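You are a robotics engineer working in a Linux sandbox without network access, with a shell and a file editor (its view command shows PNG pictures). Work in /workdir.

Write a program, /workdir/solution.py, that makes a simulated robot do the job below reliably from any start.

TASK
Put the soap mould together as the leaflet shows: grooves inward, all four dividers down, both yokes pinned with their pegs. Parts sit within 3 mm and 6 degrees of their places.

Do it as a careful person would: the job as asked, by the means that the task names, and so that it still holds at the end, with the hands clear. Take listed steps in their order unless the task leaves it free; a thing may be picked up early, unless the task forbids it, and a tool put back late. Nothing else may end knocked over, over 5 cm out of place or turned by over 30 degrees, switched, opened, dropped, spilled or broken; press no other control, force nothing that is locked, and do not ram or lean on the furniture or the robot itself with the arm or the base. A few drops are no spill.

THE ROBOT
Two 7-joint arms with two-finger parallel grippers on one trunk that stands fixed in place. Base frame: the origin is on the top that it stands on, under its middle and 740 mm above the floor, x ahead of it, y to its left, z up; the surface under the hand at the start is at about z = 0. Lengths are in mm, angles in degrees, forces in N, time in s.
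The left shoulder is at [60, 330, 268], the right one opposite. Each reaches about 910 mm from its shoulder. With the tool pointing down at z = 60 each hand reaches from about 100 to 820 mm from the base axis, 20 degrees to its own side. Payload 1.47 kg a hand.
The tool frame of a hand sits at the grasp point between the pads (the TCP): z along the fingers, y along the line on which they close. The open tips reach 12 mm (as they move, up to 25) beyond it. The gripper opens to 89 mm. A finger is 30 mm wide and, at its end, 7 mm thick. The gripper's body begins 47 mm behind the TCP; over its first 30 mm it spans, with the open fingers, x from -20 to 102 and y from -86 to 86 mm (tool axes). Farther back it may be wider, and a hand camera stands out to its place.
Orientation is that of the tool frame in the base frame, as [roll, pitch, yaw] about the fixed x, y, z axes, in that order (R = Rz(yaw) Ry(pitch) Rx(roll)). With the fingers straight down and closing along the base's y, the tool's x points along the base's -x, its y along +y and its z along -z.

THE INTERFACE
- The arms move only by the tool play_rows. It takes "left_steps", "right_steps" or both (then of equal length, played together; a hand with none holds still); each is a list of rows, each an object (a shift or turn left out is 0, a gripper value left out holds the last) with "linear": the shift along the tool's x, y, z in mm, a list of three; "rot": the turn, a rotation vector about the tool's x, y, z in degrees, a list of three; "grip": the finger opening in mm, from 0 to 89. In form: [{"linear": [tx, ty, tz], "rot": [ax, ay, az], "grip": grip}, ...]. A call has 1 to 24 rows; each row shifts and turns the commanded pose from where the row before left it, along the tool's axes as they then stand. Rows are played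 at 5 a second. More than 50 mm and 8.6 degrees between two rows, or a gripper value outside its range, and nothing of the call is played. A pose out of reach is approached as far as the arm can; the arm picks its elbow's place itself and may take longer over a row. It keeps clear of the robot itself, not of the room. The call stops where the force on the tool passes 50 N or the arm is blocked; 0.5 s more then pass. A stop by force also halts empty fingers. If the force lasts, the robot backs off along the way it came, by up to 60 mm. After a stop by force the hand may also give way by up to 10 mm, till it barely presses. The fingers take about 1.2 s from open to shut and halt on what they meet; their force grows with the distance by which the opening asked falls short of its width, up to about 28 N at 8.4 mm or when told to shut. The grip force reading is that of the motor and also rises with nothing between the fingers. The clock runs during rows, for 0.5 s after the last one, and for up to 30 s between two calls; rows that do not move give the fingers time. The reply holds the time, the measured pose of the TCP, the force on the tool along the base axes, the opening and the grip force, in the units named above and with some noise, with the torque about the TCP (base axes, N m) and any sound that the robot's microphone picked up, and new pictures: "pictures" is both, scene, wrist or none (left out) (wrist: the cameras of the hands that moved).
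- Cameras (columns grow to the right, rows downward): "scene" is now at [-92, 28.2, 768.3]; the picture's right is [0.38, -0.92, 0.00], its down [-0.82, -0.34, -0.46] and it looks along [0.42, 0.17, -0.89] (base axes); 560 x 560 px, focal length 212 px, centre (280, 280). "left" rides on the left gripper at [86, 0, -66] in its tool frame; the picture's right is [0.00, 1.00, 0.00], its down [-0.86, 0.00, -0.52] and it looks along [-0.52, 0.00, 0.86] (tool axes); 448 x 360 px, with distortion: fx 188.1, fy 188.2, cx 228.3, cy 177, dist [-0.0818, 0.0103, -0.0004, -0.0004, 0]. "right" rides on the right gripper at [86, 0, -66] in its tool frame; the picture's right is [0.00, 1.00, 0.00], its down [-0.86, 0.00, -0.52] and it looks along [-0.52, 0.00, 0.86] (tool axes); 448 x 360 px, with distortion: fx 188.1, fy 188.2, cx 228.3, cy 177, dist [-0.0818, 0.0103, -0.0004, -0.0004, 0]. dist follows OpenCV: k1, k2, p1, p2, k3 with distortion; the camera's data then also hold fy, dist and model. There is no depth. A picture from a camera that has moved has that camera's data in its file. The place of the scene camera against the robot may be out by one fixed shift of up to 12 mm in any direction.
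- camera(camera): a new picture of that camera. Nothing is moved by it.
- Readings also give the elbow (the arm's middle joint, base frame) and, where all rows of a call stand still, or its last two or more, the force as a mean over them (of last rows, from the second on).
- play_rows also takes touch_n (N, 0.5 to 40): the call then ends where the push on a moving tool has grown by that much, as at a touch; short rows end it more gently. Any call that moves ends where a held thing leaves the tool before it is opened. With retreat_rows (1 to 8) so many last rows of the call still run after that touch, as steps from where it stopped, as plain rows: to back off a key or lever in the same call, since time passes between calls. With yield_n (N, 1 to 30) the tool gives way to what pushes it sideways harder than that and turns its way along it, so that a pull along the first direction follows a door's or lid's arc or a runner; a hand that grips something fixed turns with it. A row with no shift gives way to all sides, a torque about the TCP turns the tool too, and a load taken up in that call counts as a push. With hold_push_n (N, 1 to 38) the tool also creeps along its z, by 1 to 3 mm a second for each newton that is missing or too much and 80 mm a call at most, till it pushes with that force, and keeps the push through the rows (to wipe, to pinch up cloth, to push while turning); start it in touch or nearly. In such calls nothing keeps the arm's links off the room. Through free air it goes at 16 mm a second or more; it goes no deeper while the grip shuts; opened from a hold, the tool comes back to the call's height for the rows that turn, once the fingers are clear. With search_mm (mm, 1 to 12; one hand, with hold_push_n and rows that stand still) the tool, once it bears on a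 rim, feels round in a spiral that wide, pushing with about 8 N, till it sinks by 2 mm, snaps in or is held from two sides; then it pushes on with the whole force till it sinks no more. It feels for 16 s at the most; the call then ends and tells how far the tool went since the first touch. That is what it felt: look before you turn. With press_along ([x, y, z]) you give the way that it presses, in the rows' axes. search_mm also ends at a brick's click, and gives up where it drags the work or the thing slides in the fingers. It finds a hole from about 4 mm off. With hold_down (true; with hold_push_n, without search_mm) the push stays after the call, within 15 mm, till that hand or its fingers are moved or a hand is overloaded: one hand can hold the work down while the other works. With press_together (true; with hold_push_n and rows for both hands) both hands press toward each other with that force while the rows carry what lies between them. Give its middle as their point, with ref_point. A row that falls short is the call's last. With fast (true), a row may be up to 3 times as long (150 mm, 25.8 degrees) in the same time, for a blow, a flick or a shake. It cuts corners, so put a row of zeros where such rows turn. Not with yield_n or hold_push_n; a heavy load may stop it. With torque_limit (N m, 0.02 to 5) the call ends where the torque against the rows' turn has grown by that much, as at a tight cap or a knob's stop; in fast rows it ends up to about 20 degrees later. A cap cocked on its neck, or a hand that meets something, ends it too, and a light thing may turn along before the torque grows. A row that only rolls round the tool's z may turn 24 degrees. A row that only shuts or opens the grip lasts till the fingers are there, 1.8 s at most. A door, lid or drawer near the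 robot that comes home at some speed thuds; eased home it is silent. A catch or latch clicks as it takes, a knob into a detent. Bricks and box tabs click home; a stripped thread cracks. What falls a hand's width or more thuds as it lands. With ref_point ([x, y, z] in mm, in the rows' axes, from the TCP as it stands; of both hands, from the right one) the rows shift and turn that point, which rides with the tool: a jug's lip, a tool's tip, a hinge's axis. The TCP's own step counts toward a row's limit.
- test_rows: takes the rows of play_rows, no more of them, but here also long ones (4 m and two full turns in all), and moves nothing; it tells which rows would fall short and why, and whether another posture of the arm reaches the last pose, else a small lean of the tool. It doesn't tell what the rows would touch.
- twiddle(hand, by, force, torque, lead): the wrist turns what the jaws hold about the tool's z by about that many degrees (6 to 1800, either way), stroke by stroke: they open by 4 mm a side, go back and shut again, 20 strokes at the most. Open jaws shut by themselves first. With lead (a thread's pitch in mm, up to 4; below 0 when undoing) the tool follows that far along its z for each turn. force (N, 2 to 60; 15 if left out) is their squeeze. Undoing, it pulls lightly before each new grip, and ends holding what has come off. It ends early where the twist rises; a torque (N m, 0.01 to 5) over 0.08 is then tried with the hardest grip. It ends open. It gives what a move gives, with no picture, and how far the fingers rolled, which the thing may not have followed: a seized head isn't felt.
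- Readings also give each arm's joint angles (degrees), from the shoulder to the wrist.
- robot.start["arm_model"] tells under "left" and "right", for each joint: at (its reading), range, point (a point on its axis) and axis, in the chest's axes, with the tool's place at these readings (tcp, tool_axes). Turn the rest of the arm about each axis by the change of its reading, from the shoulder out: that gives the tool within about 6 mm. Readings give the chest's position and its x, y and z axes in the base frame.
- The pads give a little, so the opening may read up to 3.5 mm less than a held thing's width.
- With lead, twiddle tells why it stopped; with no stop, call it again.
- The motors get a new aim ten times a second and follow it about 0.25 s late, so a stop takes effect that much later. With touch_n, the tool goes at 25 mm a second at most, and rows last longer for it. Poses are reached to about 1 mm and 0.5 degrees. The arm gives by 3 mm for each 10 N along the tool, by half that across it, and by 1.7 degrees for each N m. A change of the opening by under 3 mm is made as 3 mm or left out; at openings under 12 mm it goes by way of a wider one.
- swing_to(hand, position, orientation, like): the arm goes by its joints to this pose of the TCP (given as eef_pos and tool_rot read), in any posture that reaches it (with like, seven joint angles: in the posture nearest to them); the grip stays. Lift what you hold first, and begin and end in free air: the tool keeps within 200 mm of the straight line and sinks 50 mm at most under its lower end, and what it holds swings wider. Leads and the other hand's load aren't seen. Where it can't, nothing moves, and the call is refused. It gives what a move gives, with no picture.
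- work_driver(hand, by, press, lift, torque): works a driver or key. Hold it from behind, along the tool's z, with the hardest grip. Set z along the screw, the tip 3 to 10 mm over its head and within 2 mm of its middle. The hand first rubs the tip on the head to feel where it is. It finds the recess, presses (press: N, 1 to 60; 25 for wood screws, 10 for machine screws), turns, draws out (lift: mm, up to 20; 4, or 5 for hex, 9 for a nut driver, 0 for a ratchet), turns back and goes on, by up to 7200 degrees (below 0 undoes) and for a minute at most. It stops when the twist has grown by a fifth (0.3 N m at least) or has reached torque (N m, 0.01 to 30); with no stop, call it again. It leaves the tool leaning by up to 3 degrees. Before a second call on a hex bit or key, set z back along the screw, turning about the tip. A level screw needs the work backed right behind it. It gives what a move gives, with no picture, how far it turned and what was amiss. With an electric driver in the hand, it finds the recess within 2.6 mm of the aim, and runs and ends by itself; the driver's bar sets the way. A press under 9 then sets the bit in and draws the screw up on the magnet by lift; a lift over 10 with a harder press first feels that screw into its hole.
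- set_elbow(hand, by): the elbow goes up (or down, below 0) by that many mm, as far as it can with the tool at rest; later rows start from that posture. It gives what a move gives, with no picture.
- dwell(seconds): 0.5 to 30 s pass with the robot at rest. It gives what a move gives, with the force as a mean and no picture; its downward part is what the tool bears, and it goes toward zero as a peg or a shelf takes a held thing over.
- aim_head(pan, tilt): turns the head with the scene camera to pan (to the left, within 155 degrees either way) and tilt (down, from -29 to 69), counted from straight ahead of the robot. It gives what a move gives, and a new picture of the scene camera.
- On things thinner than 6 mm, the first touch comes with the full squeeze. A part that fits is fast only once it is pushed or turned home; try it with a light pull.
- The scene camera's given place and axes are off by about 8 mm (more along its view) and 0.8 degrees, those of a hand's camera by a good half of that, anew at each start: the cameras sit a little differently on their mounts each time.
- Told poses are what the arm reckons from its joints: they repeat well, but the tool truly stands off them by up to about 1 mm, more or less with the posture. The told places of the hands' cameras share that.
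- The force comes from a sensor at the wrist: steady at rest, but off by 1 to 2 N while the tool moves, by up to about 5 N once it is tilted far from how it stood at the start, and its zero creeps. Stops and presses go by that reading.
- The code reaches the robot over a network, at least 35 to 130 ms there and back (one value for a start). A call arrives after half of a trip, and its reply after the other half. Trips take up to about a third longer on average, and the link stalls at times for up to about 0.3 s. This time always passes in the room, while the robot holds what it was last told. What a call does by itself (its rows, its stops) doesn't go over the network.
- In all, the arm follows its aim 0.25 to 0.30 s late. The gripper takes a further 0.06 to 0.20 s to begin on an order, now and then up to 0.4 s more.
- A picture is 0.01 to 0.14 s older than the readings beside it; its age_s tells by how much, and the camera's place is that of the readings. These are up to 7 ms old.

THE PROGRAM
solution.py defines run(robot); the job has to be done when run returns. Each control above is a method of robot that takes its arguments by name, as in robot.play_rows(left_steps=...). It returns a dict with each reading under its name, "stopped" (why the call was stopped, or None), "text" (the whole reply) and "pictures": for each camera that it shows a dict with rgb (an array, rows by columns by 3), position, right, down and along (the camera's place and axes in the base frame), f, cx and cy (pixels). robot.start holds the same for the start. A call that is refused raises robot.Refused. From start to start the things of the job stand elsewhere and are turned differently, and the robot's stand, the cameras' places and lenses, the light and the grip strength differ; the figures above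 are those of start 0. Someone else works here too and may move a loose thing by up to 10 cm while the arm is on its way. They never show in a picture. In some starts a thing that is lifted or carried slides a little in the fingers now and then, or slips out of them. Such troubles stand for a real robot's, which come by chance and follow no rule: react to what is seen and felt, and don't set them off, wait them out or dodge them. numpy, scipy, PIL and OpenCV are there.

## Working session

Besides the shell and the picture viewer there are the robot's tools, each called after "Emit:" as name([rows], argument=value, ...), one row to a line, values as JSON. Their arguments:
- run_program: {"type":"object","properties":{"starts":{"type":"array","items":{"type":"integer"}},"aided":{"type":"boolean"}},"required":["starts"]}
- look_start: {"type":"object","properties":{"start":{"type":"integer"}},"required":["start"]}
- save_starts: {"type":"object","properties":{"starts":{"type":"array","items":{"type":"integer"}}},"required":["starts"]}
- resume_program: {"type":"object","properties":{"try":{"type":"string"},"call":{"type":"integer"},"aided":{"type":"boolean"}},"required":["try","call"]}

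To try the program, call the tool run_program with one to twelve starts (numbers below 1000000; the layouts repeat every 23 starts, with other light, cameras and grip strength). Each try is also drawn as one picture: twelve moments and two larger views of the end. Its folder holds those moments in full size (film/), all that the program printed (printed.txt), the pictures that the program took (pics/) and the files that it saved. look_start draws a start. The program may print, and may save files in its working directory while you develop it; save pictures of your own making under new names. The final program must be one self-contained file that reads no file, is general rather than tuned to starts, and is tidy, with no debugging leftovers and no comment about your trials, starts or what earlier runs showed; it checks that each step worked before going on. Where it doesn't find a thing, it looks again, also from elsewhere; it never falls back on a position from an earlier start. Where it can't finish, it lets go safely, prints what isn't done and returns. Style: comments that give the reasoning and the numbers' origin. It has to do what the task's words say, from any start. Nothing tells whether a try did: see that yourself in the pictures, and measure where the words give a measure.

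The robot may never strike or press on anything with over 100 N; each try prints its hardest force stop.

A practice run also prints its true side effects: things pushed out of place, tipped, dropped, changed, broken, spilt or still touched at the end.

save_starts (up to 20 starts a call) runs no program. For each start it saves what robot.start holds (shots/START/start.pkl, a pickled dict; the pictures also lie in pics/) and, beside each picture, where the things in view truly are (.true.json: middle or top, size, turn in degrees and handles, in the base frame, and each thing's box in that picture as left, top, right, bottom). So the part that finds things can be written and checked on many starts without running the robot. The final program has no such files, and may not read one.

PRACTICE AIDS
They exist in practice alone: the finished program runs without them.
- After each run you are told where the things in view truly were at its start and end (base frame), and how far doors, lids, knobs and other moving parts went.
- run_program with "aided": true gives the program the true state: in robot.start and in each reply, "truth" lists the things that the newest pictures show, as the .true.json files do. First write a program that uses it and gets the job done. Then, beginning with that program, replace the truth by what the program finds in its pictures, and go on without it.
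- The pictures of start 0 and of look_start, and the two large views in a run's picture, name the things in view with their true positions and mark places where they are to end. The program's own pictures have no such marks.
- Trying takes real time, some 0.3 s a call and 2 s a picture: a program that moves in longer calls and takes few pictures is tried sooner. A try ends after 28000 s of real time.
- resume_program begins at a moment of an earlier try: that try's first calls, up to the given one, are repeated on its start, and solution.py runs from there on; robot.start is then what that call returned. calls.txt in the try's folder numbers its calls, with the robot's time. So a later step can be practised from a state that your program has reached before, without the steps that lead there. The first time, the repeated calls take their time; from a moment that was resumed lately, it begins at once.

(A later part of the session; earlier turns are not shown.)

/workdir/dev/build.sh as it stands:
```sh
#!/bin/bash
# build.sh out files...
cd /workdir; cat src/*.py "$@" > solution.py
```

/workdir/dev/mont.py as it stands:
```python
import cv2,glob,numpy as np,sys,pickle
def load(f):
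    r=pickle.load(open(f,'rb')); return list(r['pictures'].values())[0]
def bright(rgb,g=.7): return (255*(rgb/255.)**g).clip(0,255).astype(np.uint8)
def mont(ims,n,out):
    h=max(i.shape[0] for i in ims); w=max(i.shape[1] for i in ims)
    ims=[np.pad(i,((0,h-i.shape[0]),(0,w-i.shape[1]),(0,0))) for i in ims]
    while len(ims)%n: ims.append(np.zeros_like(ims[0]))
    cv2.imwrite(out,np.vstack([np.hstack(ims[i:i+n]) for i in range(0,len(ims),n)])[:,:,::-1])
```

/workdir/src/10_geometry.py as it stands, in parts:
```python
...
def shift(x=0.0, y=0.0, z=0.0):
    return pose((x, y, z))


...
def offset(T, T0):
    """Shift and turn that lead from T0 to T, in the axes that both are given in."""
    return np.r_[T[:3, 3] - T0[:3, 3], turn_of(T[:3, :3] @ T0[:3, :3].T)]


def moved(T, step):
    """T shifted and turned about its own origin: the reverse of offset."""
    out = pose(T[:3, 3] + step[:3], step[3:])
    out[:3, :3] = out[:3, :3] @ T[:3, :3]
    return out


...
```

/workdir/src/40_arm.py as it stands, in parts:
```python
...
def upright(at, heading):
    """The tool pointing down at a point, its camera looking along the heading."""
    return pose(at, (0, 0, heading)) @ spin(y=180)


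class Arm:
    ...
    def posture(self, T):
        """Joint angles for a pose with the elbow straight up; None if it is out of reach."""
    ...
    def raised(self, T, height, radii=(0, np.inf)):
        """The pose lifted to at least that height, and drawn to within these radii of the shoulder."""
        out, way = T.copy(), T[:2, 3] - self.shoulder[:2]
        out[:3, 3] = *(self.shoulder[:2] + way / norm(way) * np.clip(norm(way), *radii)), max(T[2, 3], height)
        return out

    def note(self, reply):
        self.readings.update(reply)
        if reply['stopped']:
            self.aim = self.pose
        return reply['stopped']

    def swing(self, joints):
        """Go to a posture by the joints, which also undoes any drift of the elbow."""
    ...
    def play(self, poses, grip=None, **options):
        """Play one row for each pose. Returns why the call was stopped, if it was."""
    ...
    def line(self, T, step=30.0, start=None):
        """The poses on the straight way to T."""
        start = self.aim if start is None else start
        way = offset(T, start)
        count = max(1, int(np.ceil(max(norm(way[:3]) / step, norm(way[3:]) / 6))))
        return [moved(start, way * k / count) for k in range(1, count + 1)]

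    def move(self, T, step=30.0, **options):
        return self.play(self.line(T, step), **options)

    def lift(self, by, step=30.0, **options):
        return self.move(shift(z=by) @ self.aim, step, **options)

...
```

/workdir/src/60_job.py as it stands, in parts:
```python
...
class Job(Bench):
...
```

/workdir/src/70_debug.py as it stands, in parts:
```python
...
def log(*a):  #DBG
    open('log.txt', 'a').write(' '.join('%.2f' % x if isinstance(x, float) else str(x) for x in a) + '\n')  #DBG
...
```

```bash
cd /workdir; cut -c1-260 runs/011_start3/log.txt; echo; tail -n +12 runs/011_start8/log.txt | cut -c1-260
```

```text
find mould base 0.68 [285.86 133.63   0.61] -90.71
find divider holder 0.65 [ 330.31 -207.45    0.35] -92.50
find grooved side 0.75 [ 125.79 -115.16    0.14] -69.92
find grooved side 0.68 [237.85 452.91   0.16] 98.03
find yoke 0.91 [415.59 398.26   0.24] 15.61
find yoke 0.85 [413.84 528.41   0.17] -177.33
find end block 0.78 [154.12 128.29   0.08] -47.74
find end block 0.74 [405.37 262.61   0.09] 101.12
find peg 0.78 [ 442.15 -260.84    0.03] -150.50
find peg 0.74 [ 203.95 -252.51    0.03] -108.96
room [ -80. -606.] [832. 834.] [(array([-2.52, -0.  ,  4.83,  0.1 , -0.11, -0.38]), array([0.25, 0.26, 0.21, 0.03, 0.03, 0.03])), (array([-5.97,  3.36, -0.79,  0.26, -0.28, -0.06]), array([0.37, 0.39, 0.29, 0.05, 0.04, 0.04]))]
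plan grooved side 1.13 ('left', array([ 125.93, -115.24,    0.15]), array([ 0. , 45.5]))
check grooved side 0.78 [ 1.   -0.3   0.05  0.01  0.   -0.01]
take grooved side None [-0.07 -0.61 -0.01  0.21 -0.15  0.16]
grip 16.00 [-0.5 -0.1  0.1]
lift None 16.00 [-0.3 -0.6 -1.4]
sight 0.93 0.87 hand [-0.09  0.18  0.88  0.3  -0.1   0.  ] base [-0.07 11.37  0.07] slack [ 0.   -0.12  0.16] miss [10.79  0.91 33.22  0.33  0.02 -0.01]
   k001
sight 0.94 0.78 hand [ 0.16 -0.04 -0.01  0.    0.09  0.01] base [ 0.04 12.14 -0.03] slack [ 0.   -0.05  0.04] miss [11.94  0.5  12.18  0.29 -0.05  0.03]
   k002
sight 0.94 0.77 hand [-0.02  0.    0.    0.01 -0.01 -0.01] base [ 0.07 -0.94 -0.  ] slack [-0.   -0.06  0.1 ] miss [-1.12 -0.84 11.95 -0.32  0.24  0.04]
   k003
sight 0.95 0.77 hand [-0.01 -0.01  0.01 -0.    0.01  0.02] base [ 0.09 11.99  0.  ] slack [-0.   -0.09  0.11] miss [12.29 -0.34 12.04 -0.18 -0.2  -0.03]
   k004
sight 0.95 0.77 hand [ 0.01 -0.02  0.01  0.02 -0.01 -0.01] base [-0.02 -0.43 -0.02] slack [-0.    0.05 -0.07] miss [-0.27  0.3  12.31  0.25 -0.01 -0.01]
   k005
sight 0.94 0.76 hand [ 0.02 -0.03 -0.02  0.05  0.02 -0.02] base [-0.23 10.96  0.02] slack [-0.   -0.06  0.06] miss [10.69  1.1  12.03  0.3  -0.05  0.01]
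   k006
down stopped in row 7 (left hand): the force on the tool changed by as much as was asked; the commanded pose now lies on the row's line, as far along as the tool got 8.92 [-0.1 -0.5  0.1] [-1.29 -0.87  8.91  0.21  0.36 -0.  ]
search time: 129.6
left_eef_pos: [331.7, 177.6, 78.4]
left_tool_rot: [178.9, 3.2, -89.8]
left_ft_force: [-4.5, 2.4, 5.1]
left_mean force: [-1.01, -0.33, 6.65]
left_wrist_torque: [-0.08, 0.15, -0.26]
left_gripper_width: 16.0
left_finger_force: 27.9
left_joint angles: [31.4, -12.5, -1.1, 157.7, -4.1, 37.4, - 1.22 [-4.5  2.4  5.1] [-0.89 -0.17  1.11  3.21  0.76  0.52]
placed 0.72 [-0.12 45.74 11.39] [-0.12  0.24  0.39  0.62 -0.66  0.44] [0.88 0.53 0.29 0.47 0.19 0.07]
   k007
plan grooved side 2.01 ('left', array([237.84, 452.85,   0.16]), array([  0. , -45.5]))
check grooved side 0.78 [-0.91  1.18  0.01 -0.    0.    0.09]
take grooved side None [ 0.29 -0.12  0.41 -0.09 -0.02  0.18]
grip 16.00 [ 0.  -0.3 -0.1]
lift None 16.00 [-0.4 -0.1 -1.8]
sight 0.80 0.51 hand [-5.2   0.34 -0.26  0.1  -0.16  0.1 ] base [ 5.29  3.78 -2.86] slack [ 0.01 -0.26  0.43] miss [ 0.47 -5.24 33.86 -0.09  0.04  2.84]
   k008
sight 0.81 0.47 hand [ 0.02  0.   -0.3  -0.02 -0.07 -0.01] base [-4.66 -2.58  2.57] slack [-0.01 -0.21  0.35] miss [-4.73  4.85 12.32  0.24  0.35 -2.43]
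   k009
sight 0.68 0.52 hand [-0.01  0.01  0.14  0.04  0.02 -0.03] base [ 5.78  3.1  -0.48] slack [ 0.01 -0.2   0.32] miss [ 3.46 -5.36 12.25 -0.07 -0.21  0.19]
   k010
sight 0.84 0.56 hand [ 0.03  0.06 -0.08 -0.1   0.    0.03] base [-5.56 -1.22  0.72] slack [-0.01 -0.15  0.25] miss [-1.59  5.63 11.23 -0.16 -0.19 -0.54]
   k011
sight 0.83 0.56 hand [-0.03  0.05  0.01 -0.06  0.    0.02] base [-0.55 -0.38  0.1 ] slack [-0.   -0.06  0.09] miss [-1.06  0.32 13.27  0.18  0.41 -0.21]
   k012
sight 0.82 0.52 hand [-0.03 -0.01 -0.07  0.   -0.08  0.01] base [ 0.12  0.42 -0.04] slack [ 0.   -0.11  0.18] miss [ 1.27 -0.42 11.47 -0.12 -0.2  -0.12]
   k013
down stopped in row 7 (left hand): the force on the tool changed by as much as was asked; the commanded pose now lies on the row's line, as far along as the tool got 8.94 [-0.6 -0.2  0. ] [-0.1  -0.83  8.94 -0.03  0.15 -0.06]
search time: 180.5
left_eef_pos: [239.5, 173.9, 77.3]
left_tool_rot: [-179.9, 0.8, -90.6]
left_ft_force: [3.5, 4.0, 8.2]
left_mean force: [-0.66, 0.01, 6.11]
left_wrist_torque: [0.09, -0.18, 0.43]
left_gripper_width: 16.0
left_finger_force: 28.4
left_joint angles: [40.5, -31.9, 1.3, 173.4, 0.0, 38.9, -49.0 1.23 [3.5 4.  8.2] [-0.6  -2.13  1.14  0.97 -0.05 -0.66]
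placed 0.80 [  0.03 -44.47  13.16] [ 0.03  1.03  2.16  1.04  0.24 -0.  ] [0.48 0.38 0.29 0.33 0.17 0.07]
   k014
plan end block 0.98 ('right', array([154.12, 128.24,   0.14]), array([104.2,   0. ]))
check end block 0.86 [-0.58 -0.87  0.03  0.    0.    0.08]
take end block None [ 0.36 -0.19 -0.37  0.07  0.05 -0.15]
grip 18.00 [0.7 0.7 0.4]
lift None 18.00 [ 0.5  0.3 -0.9]
sight 0.87 0.74 hand [-0.27  0.21 -0.51  0.05 -0.25 -0.07] base [-0.46 -4.46  0.2 ] slack [-0.01 -0.4   0.67] miss [-4.61  0.03 81.63 -0.17 -0.26 -0.36]
   k015
sight 0.88 0.71 hand [ 0.06 -0.07 -0.08  0.1  -0.01 -0.07] base [ 0.4  -0.53 -0.09] slack [ 0.01 -0.59  0.98] miss [-0.06 -0.45 59.81 -0.3   0.29  0.29]
   k016
sight 0.87 0.72 hand [ 0.24 -0.06  0.03  0.09  0.2  -0.  ] base [ 0.08 -0.08 -0.07] slack [ 0.01 -0.63  1.08] miss [-0.71  1.31 59.6   0.59  0.07  0.36]
   k017
sight 0.91 0.69 hand [-0.3   0.06  0.02 -0.07 -0.21  0.04] base [-0.11  0.41  0.12] slack [ 0.   -0.71  1.19] miss [ 0.11 -0.52 60.14 -0.12 -0.17 -0.3 ]
   k018
sight 0.90 0.73 hand [ 0.05  0.06  0.03 -0.07  0.06 -0.02] base [-0.13  0.71  0.03] slack [ 0.   -0.48  0.81] miss [ 0.84 -0.44 60.43 -0.06 -0.26 -0.31]
   k019
sight 0.88 0.76 hand [ 0.14 -0.   -0.07  0.01  0.03 -0.04] base [0.02 1.24 0.07] slack [ 0.01 -0.47  0.79] miss [ 0.64  0.28 60.1  -0.17  0.21  0.16]
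   k020
down stopped in row 7 (right hand): the force on the tool changed by as much as was asked; the commanded pose now lies on the row's line, as far along as the tool got 57.21 [ 0.6 -0.1  0.5] [ 0.94 -0.35 57.21  0.15  0.22  0.14]
search time: 229.8
left_eef_pos: [275.3, 702.6, 401.1]
left_tool_rot: [-180.0, -0.1, 60.2]
left_ft_force: [-0.2, -0.3, -0.2]
left_mean force: [-0.24, -0.36, -0.18]
left_wrist_torque: [0.04, -0.02, 0.0]
left_gripper_width: 28.4
left_finger_force: 0.1
left_joint angles: [-59.1, -7.8, -0.8, 97.0, -0.1, 90.7,  29.88 [ 1.2 -0.7  1.6] [ 7.24 -0.75 29.31  2.24  7.82  0.29]

plan grooved side 0.45 ('left', array([ 284.13, -199.88,    0.51]), array([  0. , -45.5]))
check grooved side 0.88 [ 0.68  0.91 -0.46 -0.01  0.02  0.15]
take grooved side None [-0.4  -0.09  0.14  0.19  0.11 -0.11]
grip 16.10 [ 0.2 -0.5  0.3]
lift None 16.10 [-0.1 -0.4 -1.2]
sight 0.83 0.94 hand [1.91 0.1  1.94 0.22 2.16 0.16] base [-0.12  0.76 -0.02] slack [-0.   -0.01  0.02] miss [-1.22 -1.39 32.48 -0.27  2.01 -0.05]
   k001
sight 0.94 0.95 hand [-2.6   0.09 -2.58  0.09 -2.31 -0.1 ] base [2.8  0.12 0.06] slack [ 0.    0.02 -0.04] miss [-0.35  0.4  14.8   0.03 -1.97  0.03]
   k002
sight 0.96 0.91 hand [-0.02  0.   -0.04 -0.01 -0.02  0.01] base [8.96 0.07 0.04] slack [-0.    0.06 -0.13] miss [-9.14 -1.2  11.46 -0.34 -0.53 -0.01]
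   k003
sight 0.95 0.94 hand [-0.02 -0.08 -0.    0.08 -0.01 -0.02] base [ 0.22  0.   -0.  ] slack [-0.   -0.05  0.08] miss [ 0.6   0.38 12.2  -0.06  0.05  0.04]
   k004
sight 0.95 0.90 hand [ 0.02 -0.04 -0.    0.03  0.02  0.01] base [10.35  0.2  -0.02] slack [ 0.    0.08 -0.17] miss [-10.85  -0.03  12.63  -0.11   0.04  -0.01]
   k005
sight 0.95 0.94 hand [ 0.01 -0.16  0.    0.13  0.01  0.02] base [0.32 0.28 0.  ] slack [-0.    0.01 -0.01] miss [-0.51 -0.09 11.93  0.25  0.15 -0.04]
   k006
down stopped in row 9 (left hand): the force on the tool changed by as much as was asked; the commanded pose now lies on the row's line, as far along as the tool got 4.72 [-0.6 -1.2  0.8] [-0.32  0.68  4.72 -0.28 -0.26  0.01]
search time: 134.6
left_eef_pos: [327.0, 73.3, 75.7]
left_tool_rot: [179.7, -0.4, -176.7]
left_ft_force: [-1.6, -1.6, 5.2]
left_mean force: [-0.51, 0.07, 6.78]
left_wrist_torque: [-0.05, 0.01, 0.37]
left_gripper_width: 16.1
left_finger_force: 28.1
left_joint angles: [44.3, -2.4, -0.4, 148.3, 0.1, 34.6, -13 -0.28 [-1.6 -1.6  5.2] [-0.92  0.38 -0.28 -0.29  0.14  2.02]
placed 0.22 [ -0.04 -45.83  13.47] [-0.04 -0.33  2.47 -0.22  0.2  -2.6 ] [0.97 0.53 0.34 0.46 0.33 0.07]
   k007
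plan grooved side 0.95 ('left', array([246.99, 490.9 ,   0.29]), array([ 0. , 45.5]))
check grooved side 0.93 [ 0.37 -1.09  0.06 -0.    0.    0.05]
take grooved side None [-0.01 -0.65  0.08  0.01 -0.02 -0.04]
grip 16.10 [-0.5 -0.8  0.5]
lift None 16.10 [ 0.1 -0.5 -1.3]
sight 0.88 0.71 hand [ 0.85  0.14 -0.74  0.26 -0.37  0.17] base [ 0.94 -2.86  0.69] slack [-0.   -0.28  0.47] miss [ 1.28  2.37 33.45  0.37  0.14 -0.84]
   k008
sight 0.90 0.68 hand [ 0.1   0.03  0.17 -0.04  0.09  0.02] base [0.68 0.9  0.15] slack [-0.   -0.83  1.41] miss [-0.87 -1.11 11.28 -0.13  0.03 -0.46]
   k009
sight 0.90 0.63 hand [-0.08  0.01 -0.08  0.   -0.07 -0.02] base [ 1.    1.7  -0.72] slack [ 0.    0.12 -0.21] miss [-2.27 -1.38 13.4  -0.13  0.22  0.82]
   k010
sight 0.91 0.82 hand [-0.05 -0.03 -0.03  0.04 -0.04 -0.02] base [ 0.17  0.35 -0.05] slack [ 0.    0.11 -0.19] miss [-0.4  -0.05 11.54 -0.04  0.27  0.36]
   k011
sight 0.91 0.81 hand [ 0.02 -0.04  0.01  0.02  0.01  0.01] base [ 0.01 -0.04 -0.02] slack [-0.  0. -0.] miss [ 0.25 -0.16 12.52  0.08 -0.26 -0.17]
   k012
sight 0.90 0.85 hand [ 0.03 -0.02  0.    0.03  0.02 -0.01] base [-0.05  0.    0.04] slack [ 0.    0.04 -0.07] miss [ 0.55 -0.3  12.23  0.11 -0.26 -0.19]
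   k013
down stopped in row 6 (left hand): the force on the tool changed by as much as was asked; the commanded pose now lies on the row's line, as far along as the tool got 9.14 [ 0.1 -0.4  0.1] [0.19 0.54 9.15 0.03 0.32 0.36]
search time: 188.1
left_eef_pos: [321.8, 162.8, 77.3]
left_tool_rot: [-179.2, 0.2, 2.9]
left_ft_force: [0.6, 3.7, 6.4]
left_mean force: [-0.86, -0.05, 6.78]
left_wrist_torque: [0.29, 0.03, 0.24]
left_gripper_width: 16.1
left_finger_force: 28.2
left_joint angles: [29.8, -13.9, 3.3, 159.8, 0.5, 34.7, 35.4]
l 1.24 [0.6 3.7 6.4] [ 0.19 -1.36  1.25  1.12  0.68 -0.94]
placed 0.91 [ 0.   44.92 15.35] [ 0.   -0.58  4.35  0.07 -1.72  0.03] [0.48 0.34 0.25 0.29 0.13 0.07]
   k014
plan end block 0.79 ('right', array([324.11, 260.23,   0.32]), array([-104.2,    0. ]))
check end block 0.92 [ 0.73  0.04  0.02 -0.    0.    0.02]
take end block None [-0.02 -0.04 -0.08  0.02  0.13  0.05]
grip 18.00 [-0.3  0.5  0.4]
lift None 18.00 [-0.4  0.1 -0.5]
sight 0.87 0.79 hand [-0.98  0.26 -0.11  0.08 -0.36  0.17] base [-0.51  1.05  0.62] slack [-0.   -0.27  0.45] miss [-0.31  0.46 81.47 -0.21  0.15 -0.86]
   k015
sight 0.94 0.83 hand [-0.04  0.07  0.1  -0.07  0.03 -0.09] base [-0.38 -0.29 -0.14] slack [-0.   -0.36  0.59] miss [-0.36 -0.9  60.55 -0.17  0.11  0.35]
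   k016
sight 0.91 0.77 hand [-0.09  0.05  0.06 -0.03 -0.01 -0.09] base [ 0.37 -0.59 -0.02] slack [-0.01 -0.27  0.45] miss [ 0.73  0.39 59.33 -0.11 -0.4  -0.04]
   k017
sight 0.89 0.81 hand [ 0.09  0.03 -0.1  -0.06  0.01  0.06] base [-0.03  0.45  0.04] slack [-0.   -0.22  0.38] miss [ 0.59 -0.39 60.37  0.32  0.14 -0.14]
   k018
sight 0.93 0.83 hand [-0.1   0.04  0.1  -0.02 -0.02 -0.06] base [-0.02 -0.33 -0.16] slack [-0.   -0.24  0.4 ] miss [-0.55 -0.09 60.   -0.2   0.04  0.07]
   k019
sight 0.92 0.82 hand [ 0.06  0.04 -0.18 -0.02 -0.07 -0.04] base [0.13 0.1  0.13] slack [-0.   -0.24  0.4 ] miss [-0.42  0.04 60.25 -0.26  0.01 -0.03]
   k020
down stopped in row 6 (right hand): the force on the tool changed by as much as was asked; the commanded pose now lies on the row's line, as far along as the tool got 57.94 [-0.3  0.   1. ] [ 0.14  0.3  57.94  0.11  0.14  0.04]
search time: 242.7
left_eef_pos: [490.4, 328.7, 400.5]
left_tool_rot: [-179.9, 0.2, 0.2]
left_ft_force: [-0.1, -0.5, 0.2]
left_mean force: [-0.02, -0.5, 0.34]
left_wrist_torque: [0.06, -0.02, 0.01]
left_gripper_width: 28.5
left_finger_force: 0.0
left_joint angles: [-0.9, -7.5, 1.0, 96.7, 0.1, 91.0, 0.3]
le -0.74 [-0.5 -0.9  1.2] [-3.66  0.9  -0.76  1.96 -0.65  0.12]
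placed 0.24 [-102.72    0.02   19.5 ] [ 0.36  0.22 -0.5   0.31  0.33 -1.47] [0.71 0.73 0.72 0.61 0.72 0.6 ]
   k021
plan end block 3.40 ('right', array([196.04, 289.15,   0.32]), array([104.2,   0. ]))
check end block 0.72 [ 1.39  0.26 -0.    0.    0.    0.07]
take end block None [ 0.02  0.26  0.07 -0.03 -0.15  0.03]
grip 18.00 [0.  0.7 1.1]
lift None 18.00 [-0.5  0.7  0.4]
```

```bash
cd /workdir/dev; cat > k.py <<'E'
import sys,cv2
from mont import mont
d=sys.argv[1];mont([cv2.imread(f'../runs/{d}/k{int(k):03d}.jpg')[:,:,::-1] for k in sys.argv[2:]],2,'a.png')
E
python k.py 011_start3 1 3 8 16
```

```text
(no output)
```

View /workdir/dev/a.png

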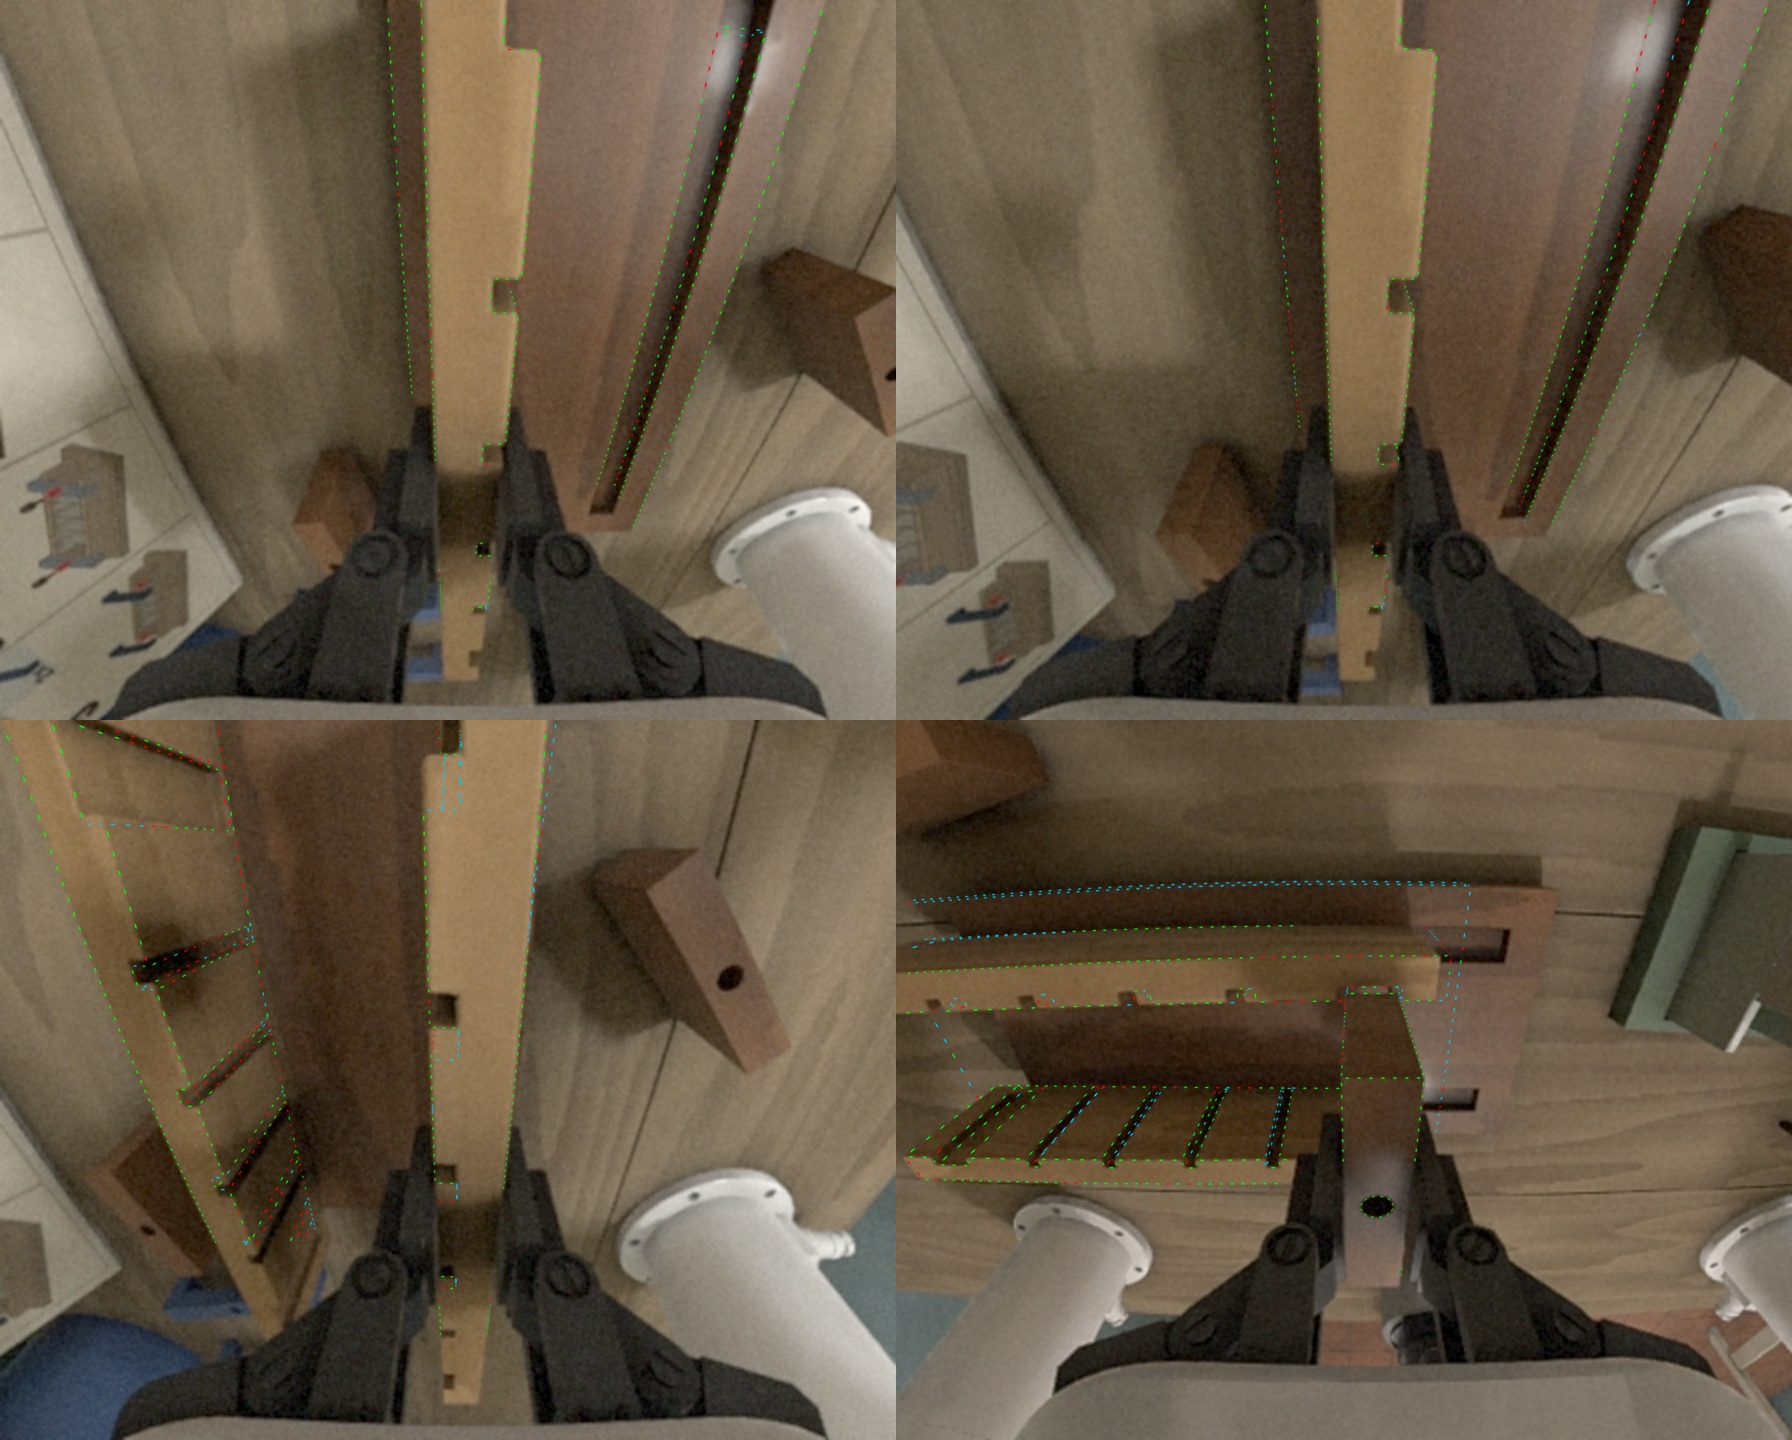

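```bash
cd /workdir; cat > dev/t_pos.py <<'E'
def run(robot):
    j=Job(robot);a=j.arms[0]
    for b in j.arms: b.move(b.raised(b.aim,340))
    j.arms[1].swing(j.arms[1].posture(upright((440,-380,340),180)))
    T=upright((290,130,200),100);a.swing(a.posture(T))
    def rep(tag,G): log(tag,offset(a.pose,G),a.joints)
    for k in range(3): a.note(robot.dwell(seconds=.5));rep('dwell',T)
    for ax,st in((0,.3),(1,.3),(5,.12)):
        d=np.zeros(6)
        for s in [1]*6+[-1]*6:
            d[ax]+=s*st;a.move(moved(T,d));log('step',ax,d[ax],offset(a.pose,T))
    rng=np.random.default_rng(0)
    for k in range(7):
        G=moved(T,rng.normal(size=6)*(.5,.5,0,0,0,.2))
        B=moved(G,np.array([4,4,10,0,0,2.]));a.play([B,B,shift(z=8)@G]+a.line(G,2,shift(z=8)@G));rep('approach',G)
    for k in range(6):
        a.lift(-3,1);rep('down',a.aim)
    for k in range(3):
        a.lift(-15,3);rep('down',a.aim)
    for k in range(3):
        a.lift(4,1,touch_n=5);rep('up',a.aim)
        a.lift(-4,1,touch_n=5);rep('down',a.aim)
E
dev/build.sh dev/t_pos.py
```

```text
(no output)
```

Emit:
run_program(starts=[3], aided=true)

```text
start 3: the program ran to its end; ended at 77 s after 65 calls; force stops 0; side effects: none; picture: runs/012_start3/film.png
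truly, at the start (base frame, mm): mould base middle [287.0, 132.0, 10.0], turned -90.0 degrees; grooved side middle [237.0, 452.0, 33.0], turned 98.0 degrees; end block middle [154.0, 127.0, 28.0], turned 42.0 degrees; blue yoke middle [415.0, 397.0, 15.0], turned 106.0 degrees; locking peg middle [205.0, -253.0, 25.0], turned 168.0 degrees; grooved side middle [127.0, -116.0, 33.0], turned -70.0 degrees; end block middle [405.0, 262.0, 28.0], turned -169.0 degrees; blue yoke middle [413.0, 527.0, 15.0], turned 93.0 degrees; locking peg middle [443.0, -261.0, 25.0], turned -174.0 degrees; divider middle [336.0, -102.0, 42.0], turned -92.0 degrees; divider middle [334.0, -152.0, 42.0], turned -92.0 degrees; divider middle [332.0, -202.0, 42.0], turned -92.0 degrees; divider middle [330.0, -252.0, 42.0], turned -92.0 degrees; leaflet middle [619.0, 178.0, 133.0], turned -92.0 degrees; soap pot middle [630.0, 590.0, 65.0], turned -82.0 degrees; divider holder middle [332.0, -207.0, 9.0], turned -92.0 degrees
truly, at the end (base frame, mm): mould base middle [287.0, 132.0, 10.0], turned -90.0 degrees; grooved side middle [237.0, 452.0, 33.0], turned 98.0 degrees; end block middle [154.0, 127.0, 28.0], turned 42.0 degrees; blue yoke middle [415.0, 397.0, 15.0], turned 106.0 degrees; locking peg middle [205.0, -253.0, 25.0], turned 168.0 degrees; grooved side middle [127.0, -116.0, 33.0], turned -70.0 degrees; end block middle [405.0, 262.0, 28.0], turned -169.0 degrees; blue yoke middle [413.0, 527.0, 15.0], turned 93.0 degrees; locking peg middle [443.0, -261.0, 25.0], turned -174.0 degrees; divider middle [336.0, -102.0, 42.0], turned -92.0 degrees; divider middle [334.0, -152.0, 42.0], turned -92.0 degrees; divider middle [332.0, -202.0, 42.0], turned -92.0 degrees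; divider middle [330.0, -252.0, 42.0], turned -92.0 degrees; leaflet middle [619.0, 178.0, 133.0], turned -92.0 degrees; divider holder middle [332.0, -207.0, 9.0], turned -92.0 degrees
```

```bash
cd /workdir; cat runs/012_start3/log.txt
```

```text
dwell [ 0.    0.3   0.4  -0.13  0.18  0.1 ] [ 40.6 -31.5   0.2 150.5   0.4  61.1 -39.3]
dwell [ 0.    0.3   0.4  -0.13  0.18  0.1 ] [ 40.6 -31.6   0.2 150.5   0.4  61.1 -39.3]
dwell [ 0.    0.3   0.4  -0.13  0.18  0.1 ] [ 40.6 -31.6   0.2 150.5   0.4  61.1 -39.3]
step 0 0.30 [ 0.    0.3   0.4  -0.13  0.18  0.1 ]
step 0 0.60 [ 0.    0.3   0.4  -0.13  0.18  0.1 ]
step 0 0.90 [ 1.6  -0.5   0.6  -0.13  0.18  0.1 ]
step 0 1.20 [ 1.5  -0.4   0.5  -0.13  0.18  0.1 ]
step 0 1.50 [ 1.5  -0.4   0.5  -0.13  0.18  0.1 ]
step 0 1.80 [ 2.3   0.1   0.4  -0.13  0.18  0.1 ]
step 0 1.50 [ 1.2  -0.3   0.5  -0.13  0.18  0.1 ]
step 0 1.20 [ 1.2  -0.3   0.5  -0.13  0.18  0.1 ]
step 0 0.90 [ 1.2  -0.3   0.5  -0.13  0.18  0.1 ]
step 0 0.60 [ 1.2  -0.3   0.5  -0.13  0.18  0.1 ]
step 0 0.30 [-0.1   0.4   0.2  -0.13  0.18  0.1 ]
step 0 -0.00 [ 0.    0.4   0.3  -0.13  0.18  0.1 ]
step 1 0.30 [ 0.    0.4   0.3  -0.13  0.18  0.1 ]
step 1 0.60 [ 0.    0.4   0.3  -0.13  0.18  0.1 ]
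step 1 0.90 [-0.3   1.4   0.3  -0.13  0.18  0.1 ]
step 1 1.20 [-0.3   1.4   0.4  -0.13  0.18  0.1 ]
step 1 1.50 [-0.3   1.4   0.4  -0.13  0.18  0.1 ]
step 1 1.80 [ 0.8   1.7   0.2  -0.13  0.18  0.1 ]
step 1 1.50 [ 0.8   1.7   0.1  -0.13  0.18  0.1 ]
step 1 1.20 [ 0.8   1.7   0.1  -0.13  0.18  0.1 ]
step 1 0.90 [-0.4   1.3   0.2  -0.13  0.18  0.1 ]
step 1 0.60 [ 0.    0.3   0.3  -0.13  0.18  0.1 ]
step 1 0.30 [ 0.    0.3   0.2  -0.13  0.18  0.1 ]
step 1 -0.00 [ 0.    0.3   0.3  -0.13  0.18  0.1 ]
step 5 0.12 [ 0.    0.3   0.2  -0.13  0.18  0.1 ]
step 5 0.24 [ 0.    0.3   0.2  -0.13  0.18  0.1 ]
step 5 0.36 [ 0.    0.3   0.2  -0.13  0.18  0.1 ]
step 5 0.48 [ 0.    0.3   0.2  -0.13  0.18  0.6 ]
step 5 0.60 [ 0.    0.3   0.2  -0.13  0.18  0.6 ]
step 5 0.72 [ 0.    0.3   0.2  -0.13  0.18  0.6 ]
step 5 0.60 [ 0.    0.3   0.2  -0.13  0.18  0.6 ]
step 5 0.48 [ 0.    0.3   0.2  -0.13  0.18  0.6 ]
step 5 0.36 [ 0.    0.3   0.2  -0.13  0.18  0.6 ]
step 5 0.24 [ 0.    0.3   0.2  -0.13  0.18  0.1 ]
step 5 0.12 [ 0.    0.3   0.2  -0.13  0.18  0.1 ]
step 5 0.00 [ 0.    0.3   0.2  -0.13  0.18  0.1 ]
approach [ 0.14 -0.13  0.   -0.13  0.18  0.33] [ 40.5 -31.4   0.3 150.5   0.5  61.  -39.1]
approach [ 0.25  0.03 -0.4  -0.13  0.18 -0.11] [ 40.5 -31.4   0.2 150.5   0.4  60.9 -39.7]
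approach [-0.34  0.31 -0.2   0.02 -0.1   0.26] [ 40.4 -31.9   0.7 150.8   0.4  61.  -38.9]
approach [ 0.09 -0.32 -0.2  -0.08 -0.12 -0.07] [ 40.3 -31.6   0.6 150.6   0.3  60.8 -39.4]
approach [ 0.05  0.25 -0.4  -0.08 -0.12  0.06] [ 40.2 -31.6   0.6 150.7   0.4  60.8 -39.4]
approach [-0.2   0.   -0.2  -0.08 -0.12  0.03] [ 40.2 -31.7   0.8 150.7   0.5  60.8 -39.3]
approach [ 0.43 -0.34  0.1  -0.   -0.   -0.2 ] [ 40.1 -31.5   0.9 150.5   0.5  61.  -39.2]
down [ 0.23 -0.24  0.4  -0.   -0.   -0.2 ] [ 40.1 -31.3   0.9 150.8   0.5  60.5 -39.2]
down [ 0.23 -0.34  0.   -0.   -0.   -0.2 ] [ 40.1 -31.    0.9 151.2   0.5  59.8 -39.2]
down [ 0.53 -0.34 -0.4  -0.   -0.   -0.2 ] [ 40.1 -30.7   0.9 151.6   0.5  59.2 -39.2]
down [ 0.23 -0.04 -0.6  -0.   -0.   -0.2 ] [ 40.1 -30.5   0.9 152.    0.5  58.5 -39.2]
down [ 0.73 -0.34  0.6  -0.   -0.   -0.2 ] [ 40.1 -30.3   0.9 152.2   0.5  58.1 -39.2]
down [ 0.43  0.46  0.   -0.    0.   -0.1 ] [ 40.  -30.1   0.9 152.7   0.5  57.4 -39.3]
down [ 0.13  0.36 -0.8   0.1   0.02 -0.2 ] [ 40.  -28.7   1.  154.4   0.5  54.3 -39.3]
down [ 0.03  0.16 -0.3  -0.   -0.   -0.1 ] [ 40.  -27.1   1.  155.9   0.6  51.2 -39.3]
down [ 0.33 -0.24  0.   -0.   -0.   -0.2 ] [ 40.  -25.2   1.1 157.2   0.6  48.  -39.2]
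up [ 0.13 -0.14 -0.4   0.02 -0.1  -0.2 ] [ 40.  -25.8   1.1 157.    0.6  48.8 -39.3]
down [ 0.23  0.06  0.   -0.   -0.   -0.2 ] [ 40.  -25.2   1.1 157.2   0.6  48.  -39.2]
up [ 0.13 -0.24 -0.5   0.02 -0.1  -0.2 ] [ 40.  -25.8   1.1 157.    0.6  48.8 -39.3]
down [ 0.03 -0.44 -0.1  -0.   -0.   -0.2 ] [ 40.  -25.2   1.2 157.3   0.6  48.  -39.3]
up [ 0.33 -0.44  0.2   0.02 -0.1  -0.2 ] [ 40.  -25.8   1.2 156.9   0.6  48.9 -39.3]
down [ 0.23 -0.34 -0.4  -0.   -0.   -0.2 ] [ 39.9 -25.2   1.2 157.3   0.6  47.9 -39.3]
```

```bash
cd /workdir && ls && wc -l src/*.py dev/*.py && cat dev/build.sh
```

```text
dev
pics
runs
shots
solution.py
src
start0
tab.py
   88 src/10_geometry.py
   33 src/15_consts.py
   92 src/20_shapes.py
  313 src/30_fit.py
  180 src/35_find.py
  158 src/40_arm.py
  187 src/50_bench.py
  243 src/60_job.py
   26 src/70_debug.py
   57 dev/ba0.py
   39 dev/ba1.py
   22 dev/cam0.py
   27 dev/col.py
   25 dev/det.py
   27 dev/env.py
   19 dev/fing.py
    3 dev/k.py
   26 dev/lay.py
   39 dev/lib0.py
    9 dev/mont.py
   24 dev/plan.py
   22 dev/t_pos.py
   27 dev/t_self.py
   27 dev/t_survey.py
    7 dev/v1.py
 1720 total
#!/bin/bash
# build.sh out files...
cd /workdir; cat src/*.py "$@" > solution.py
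```

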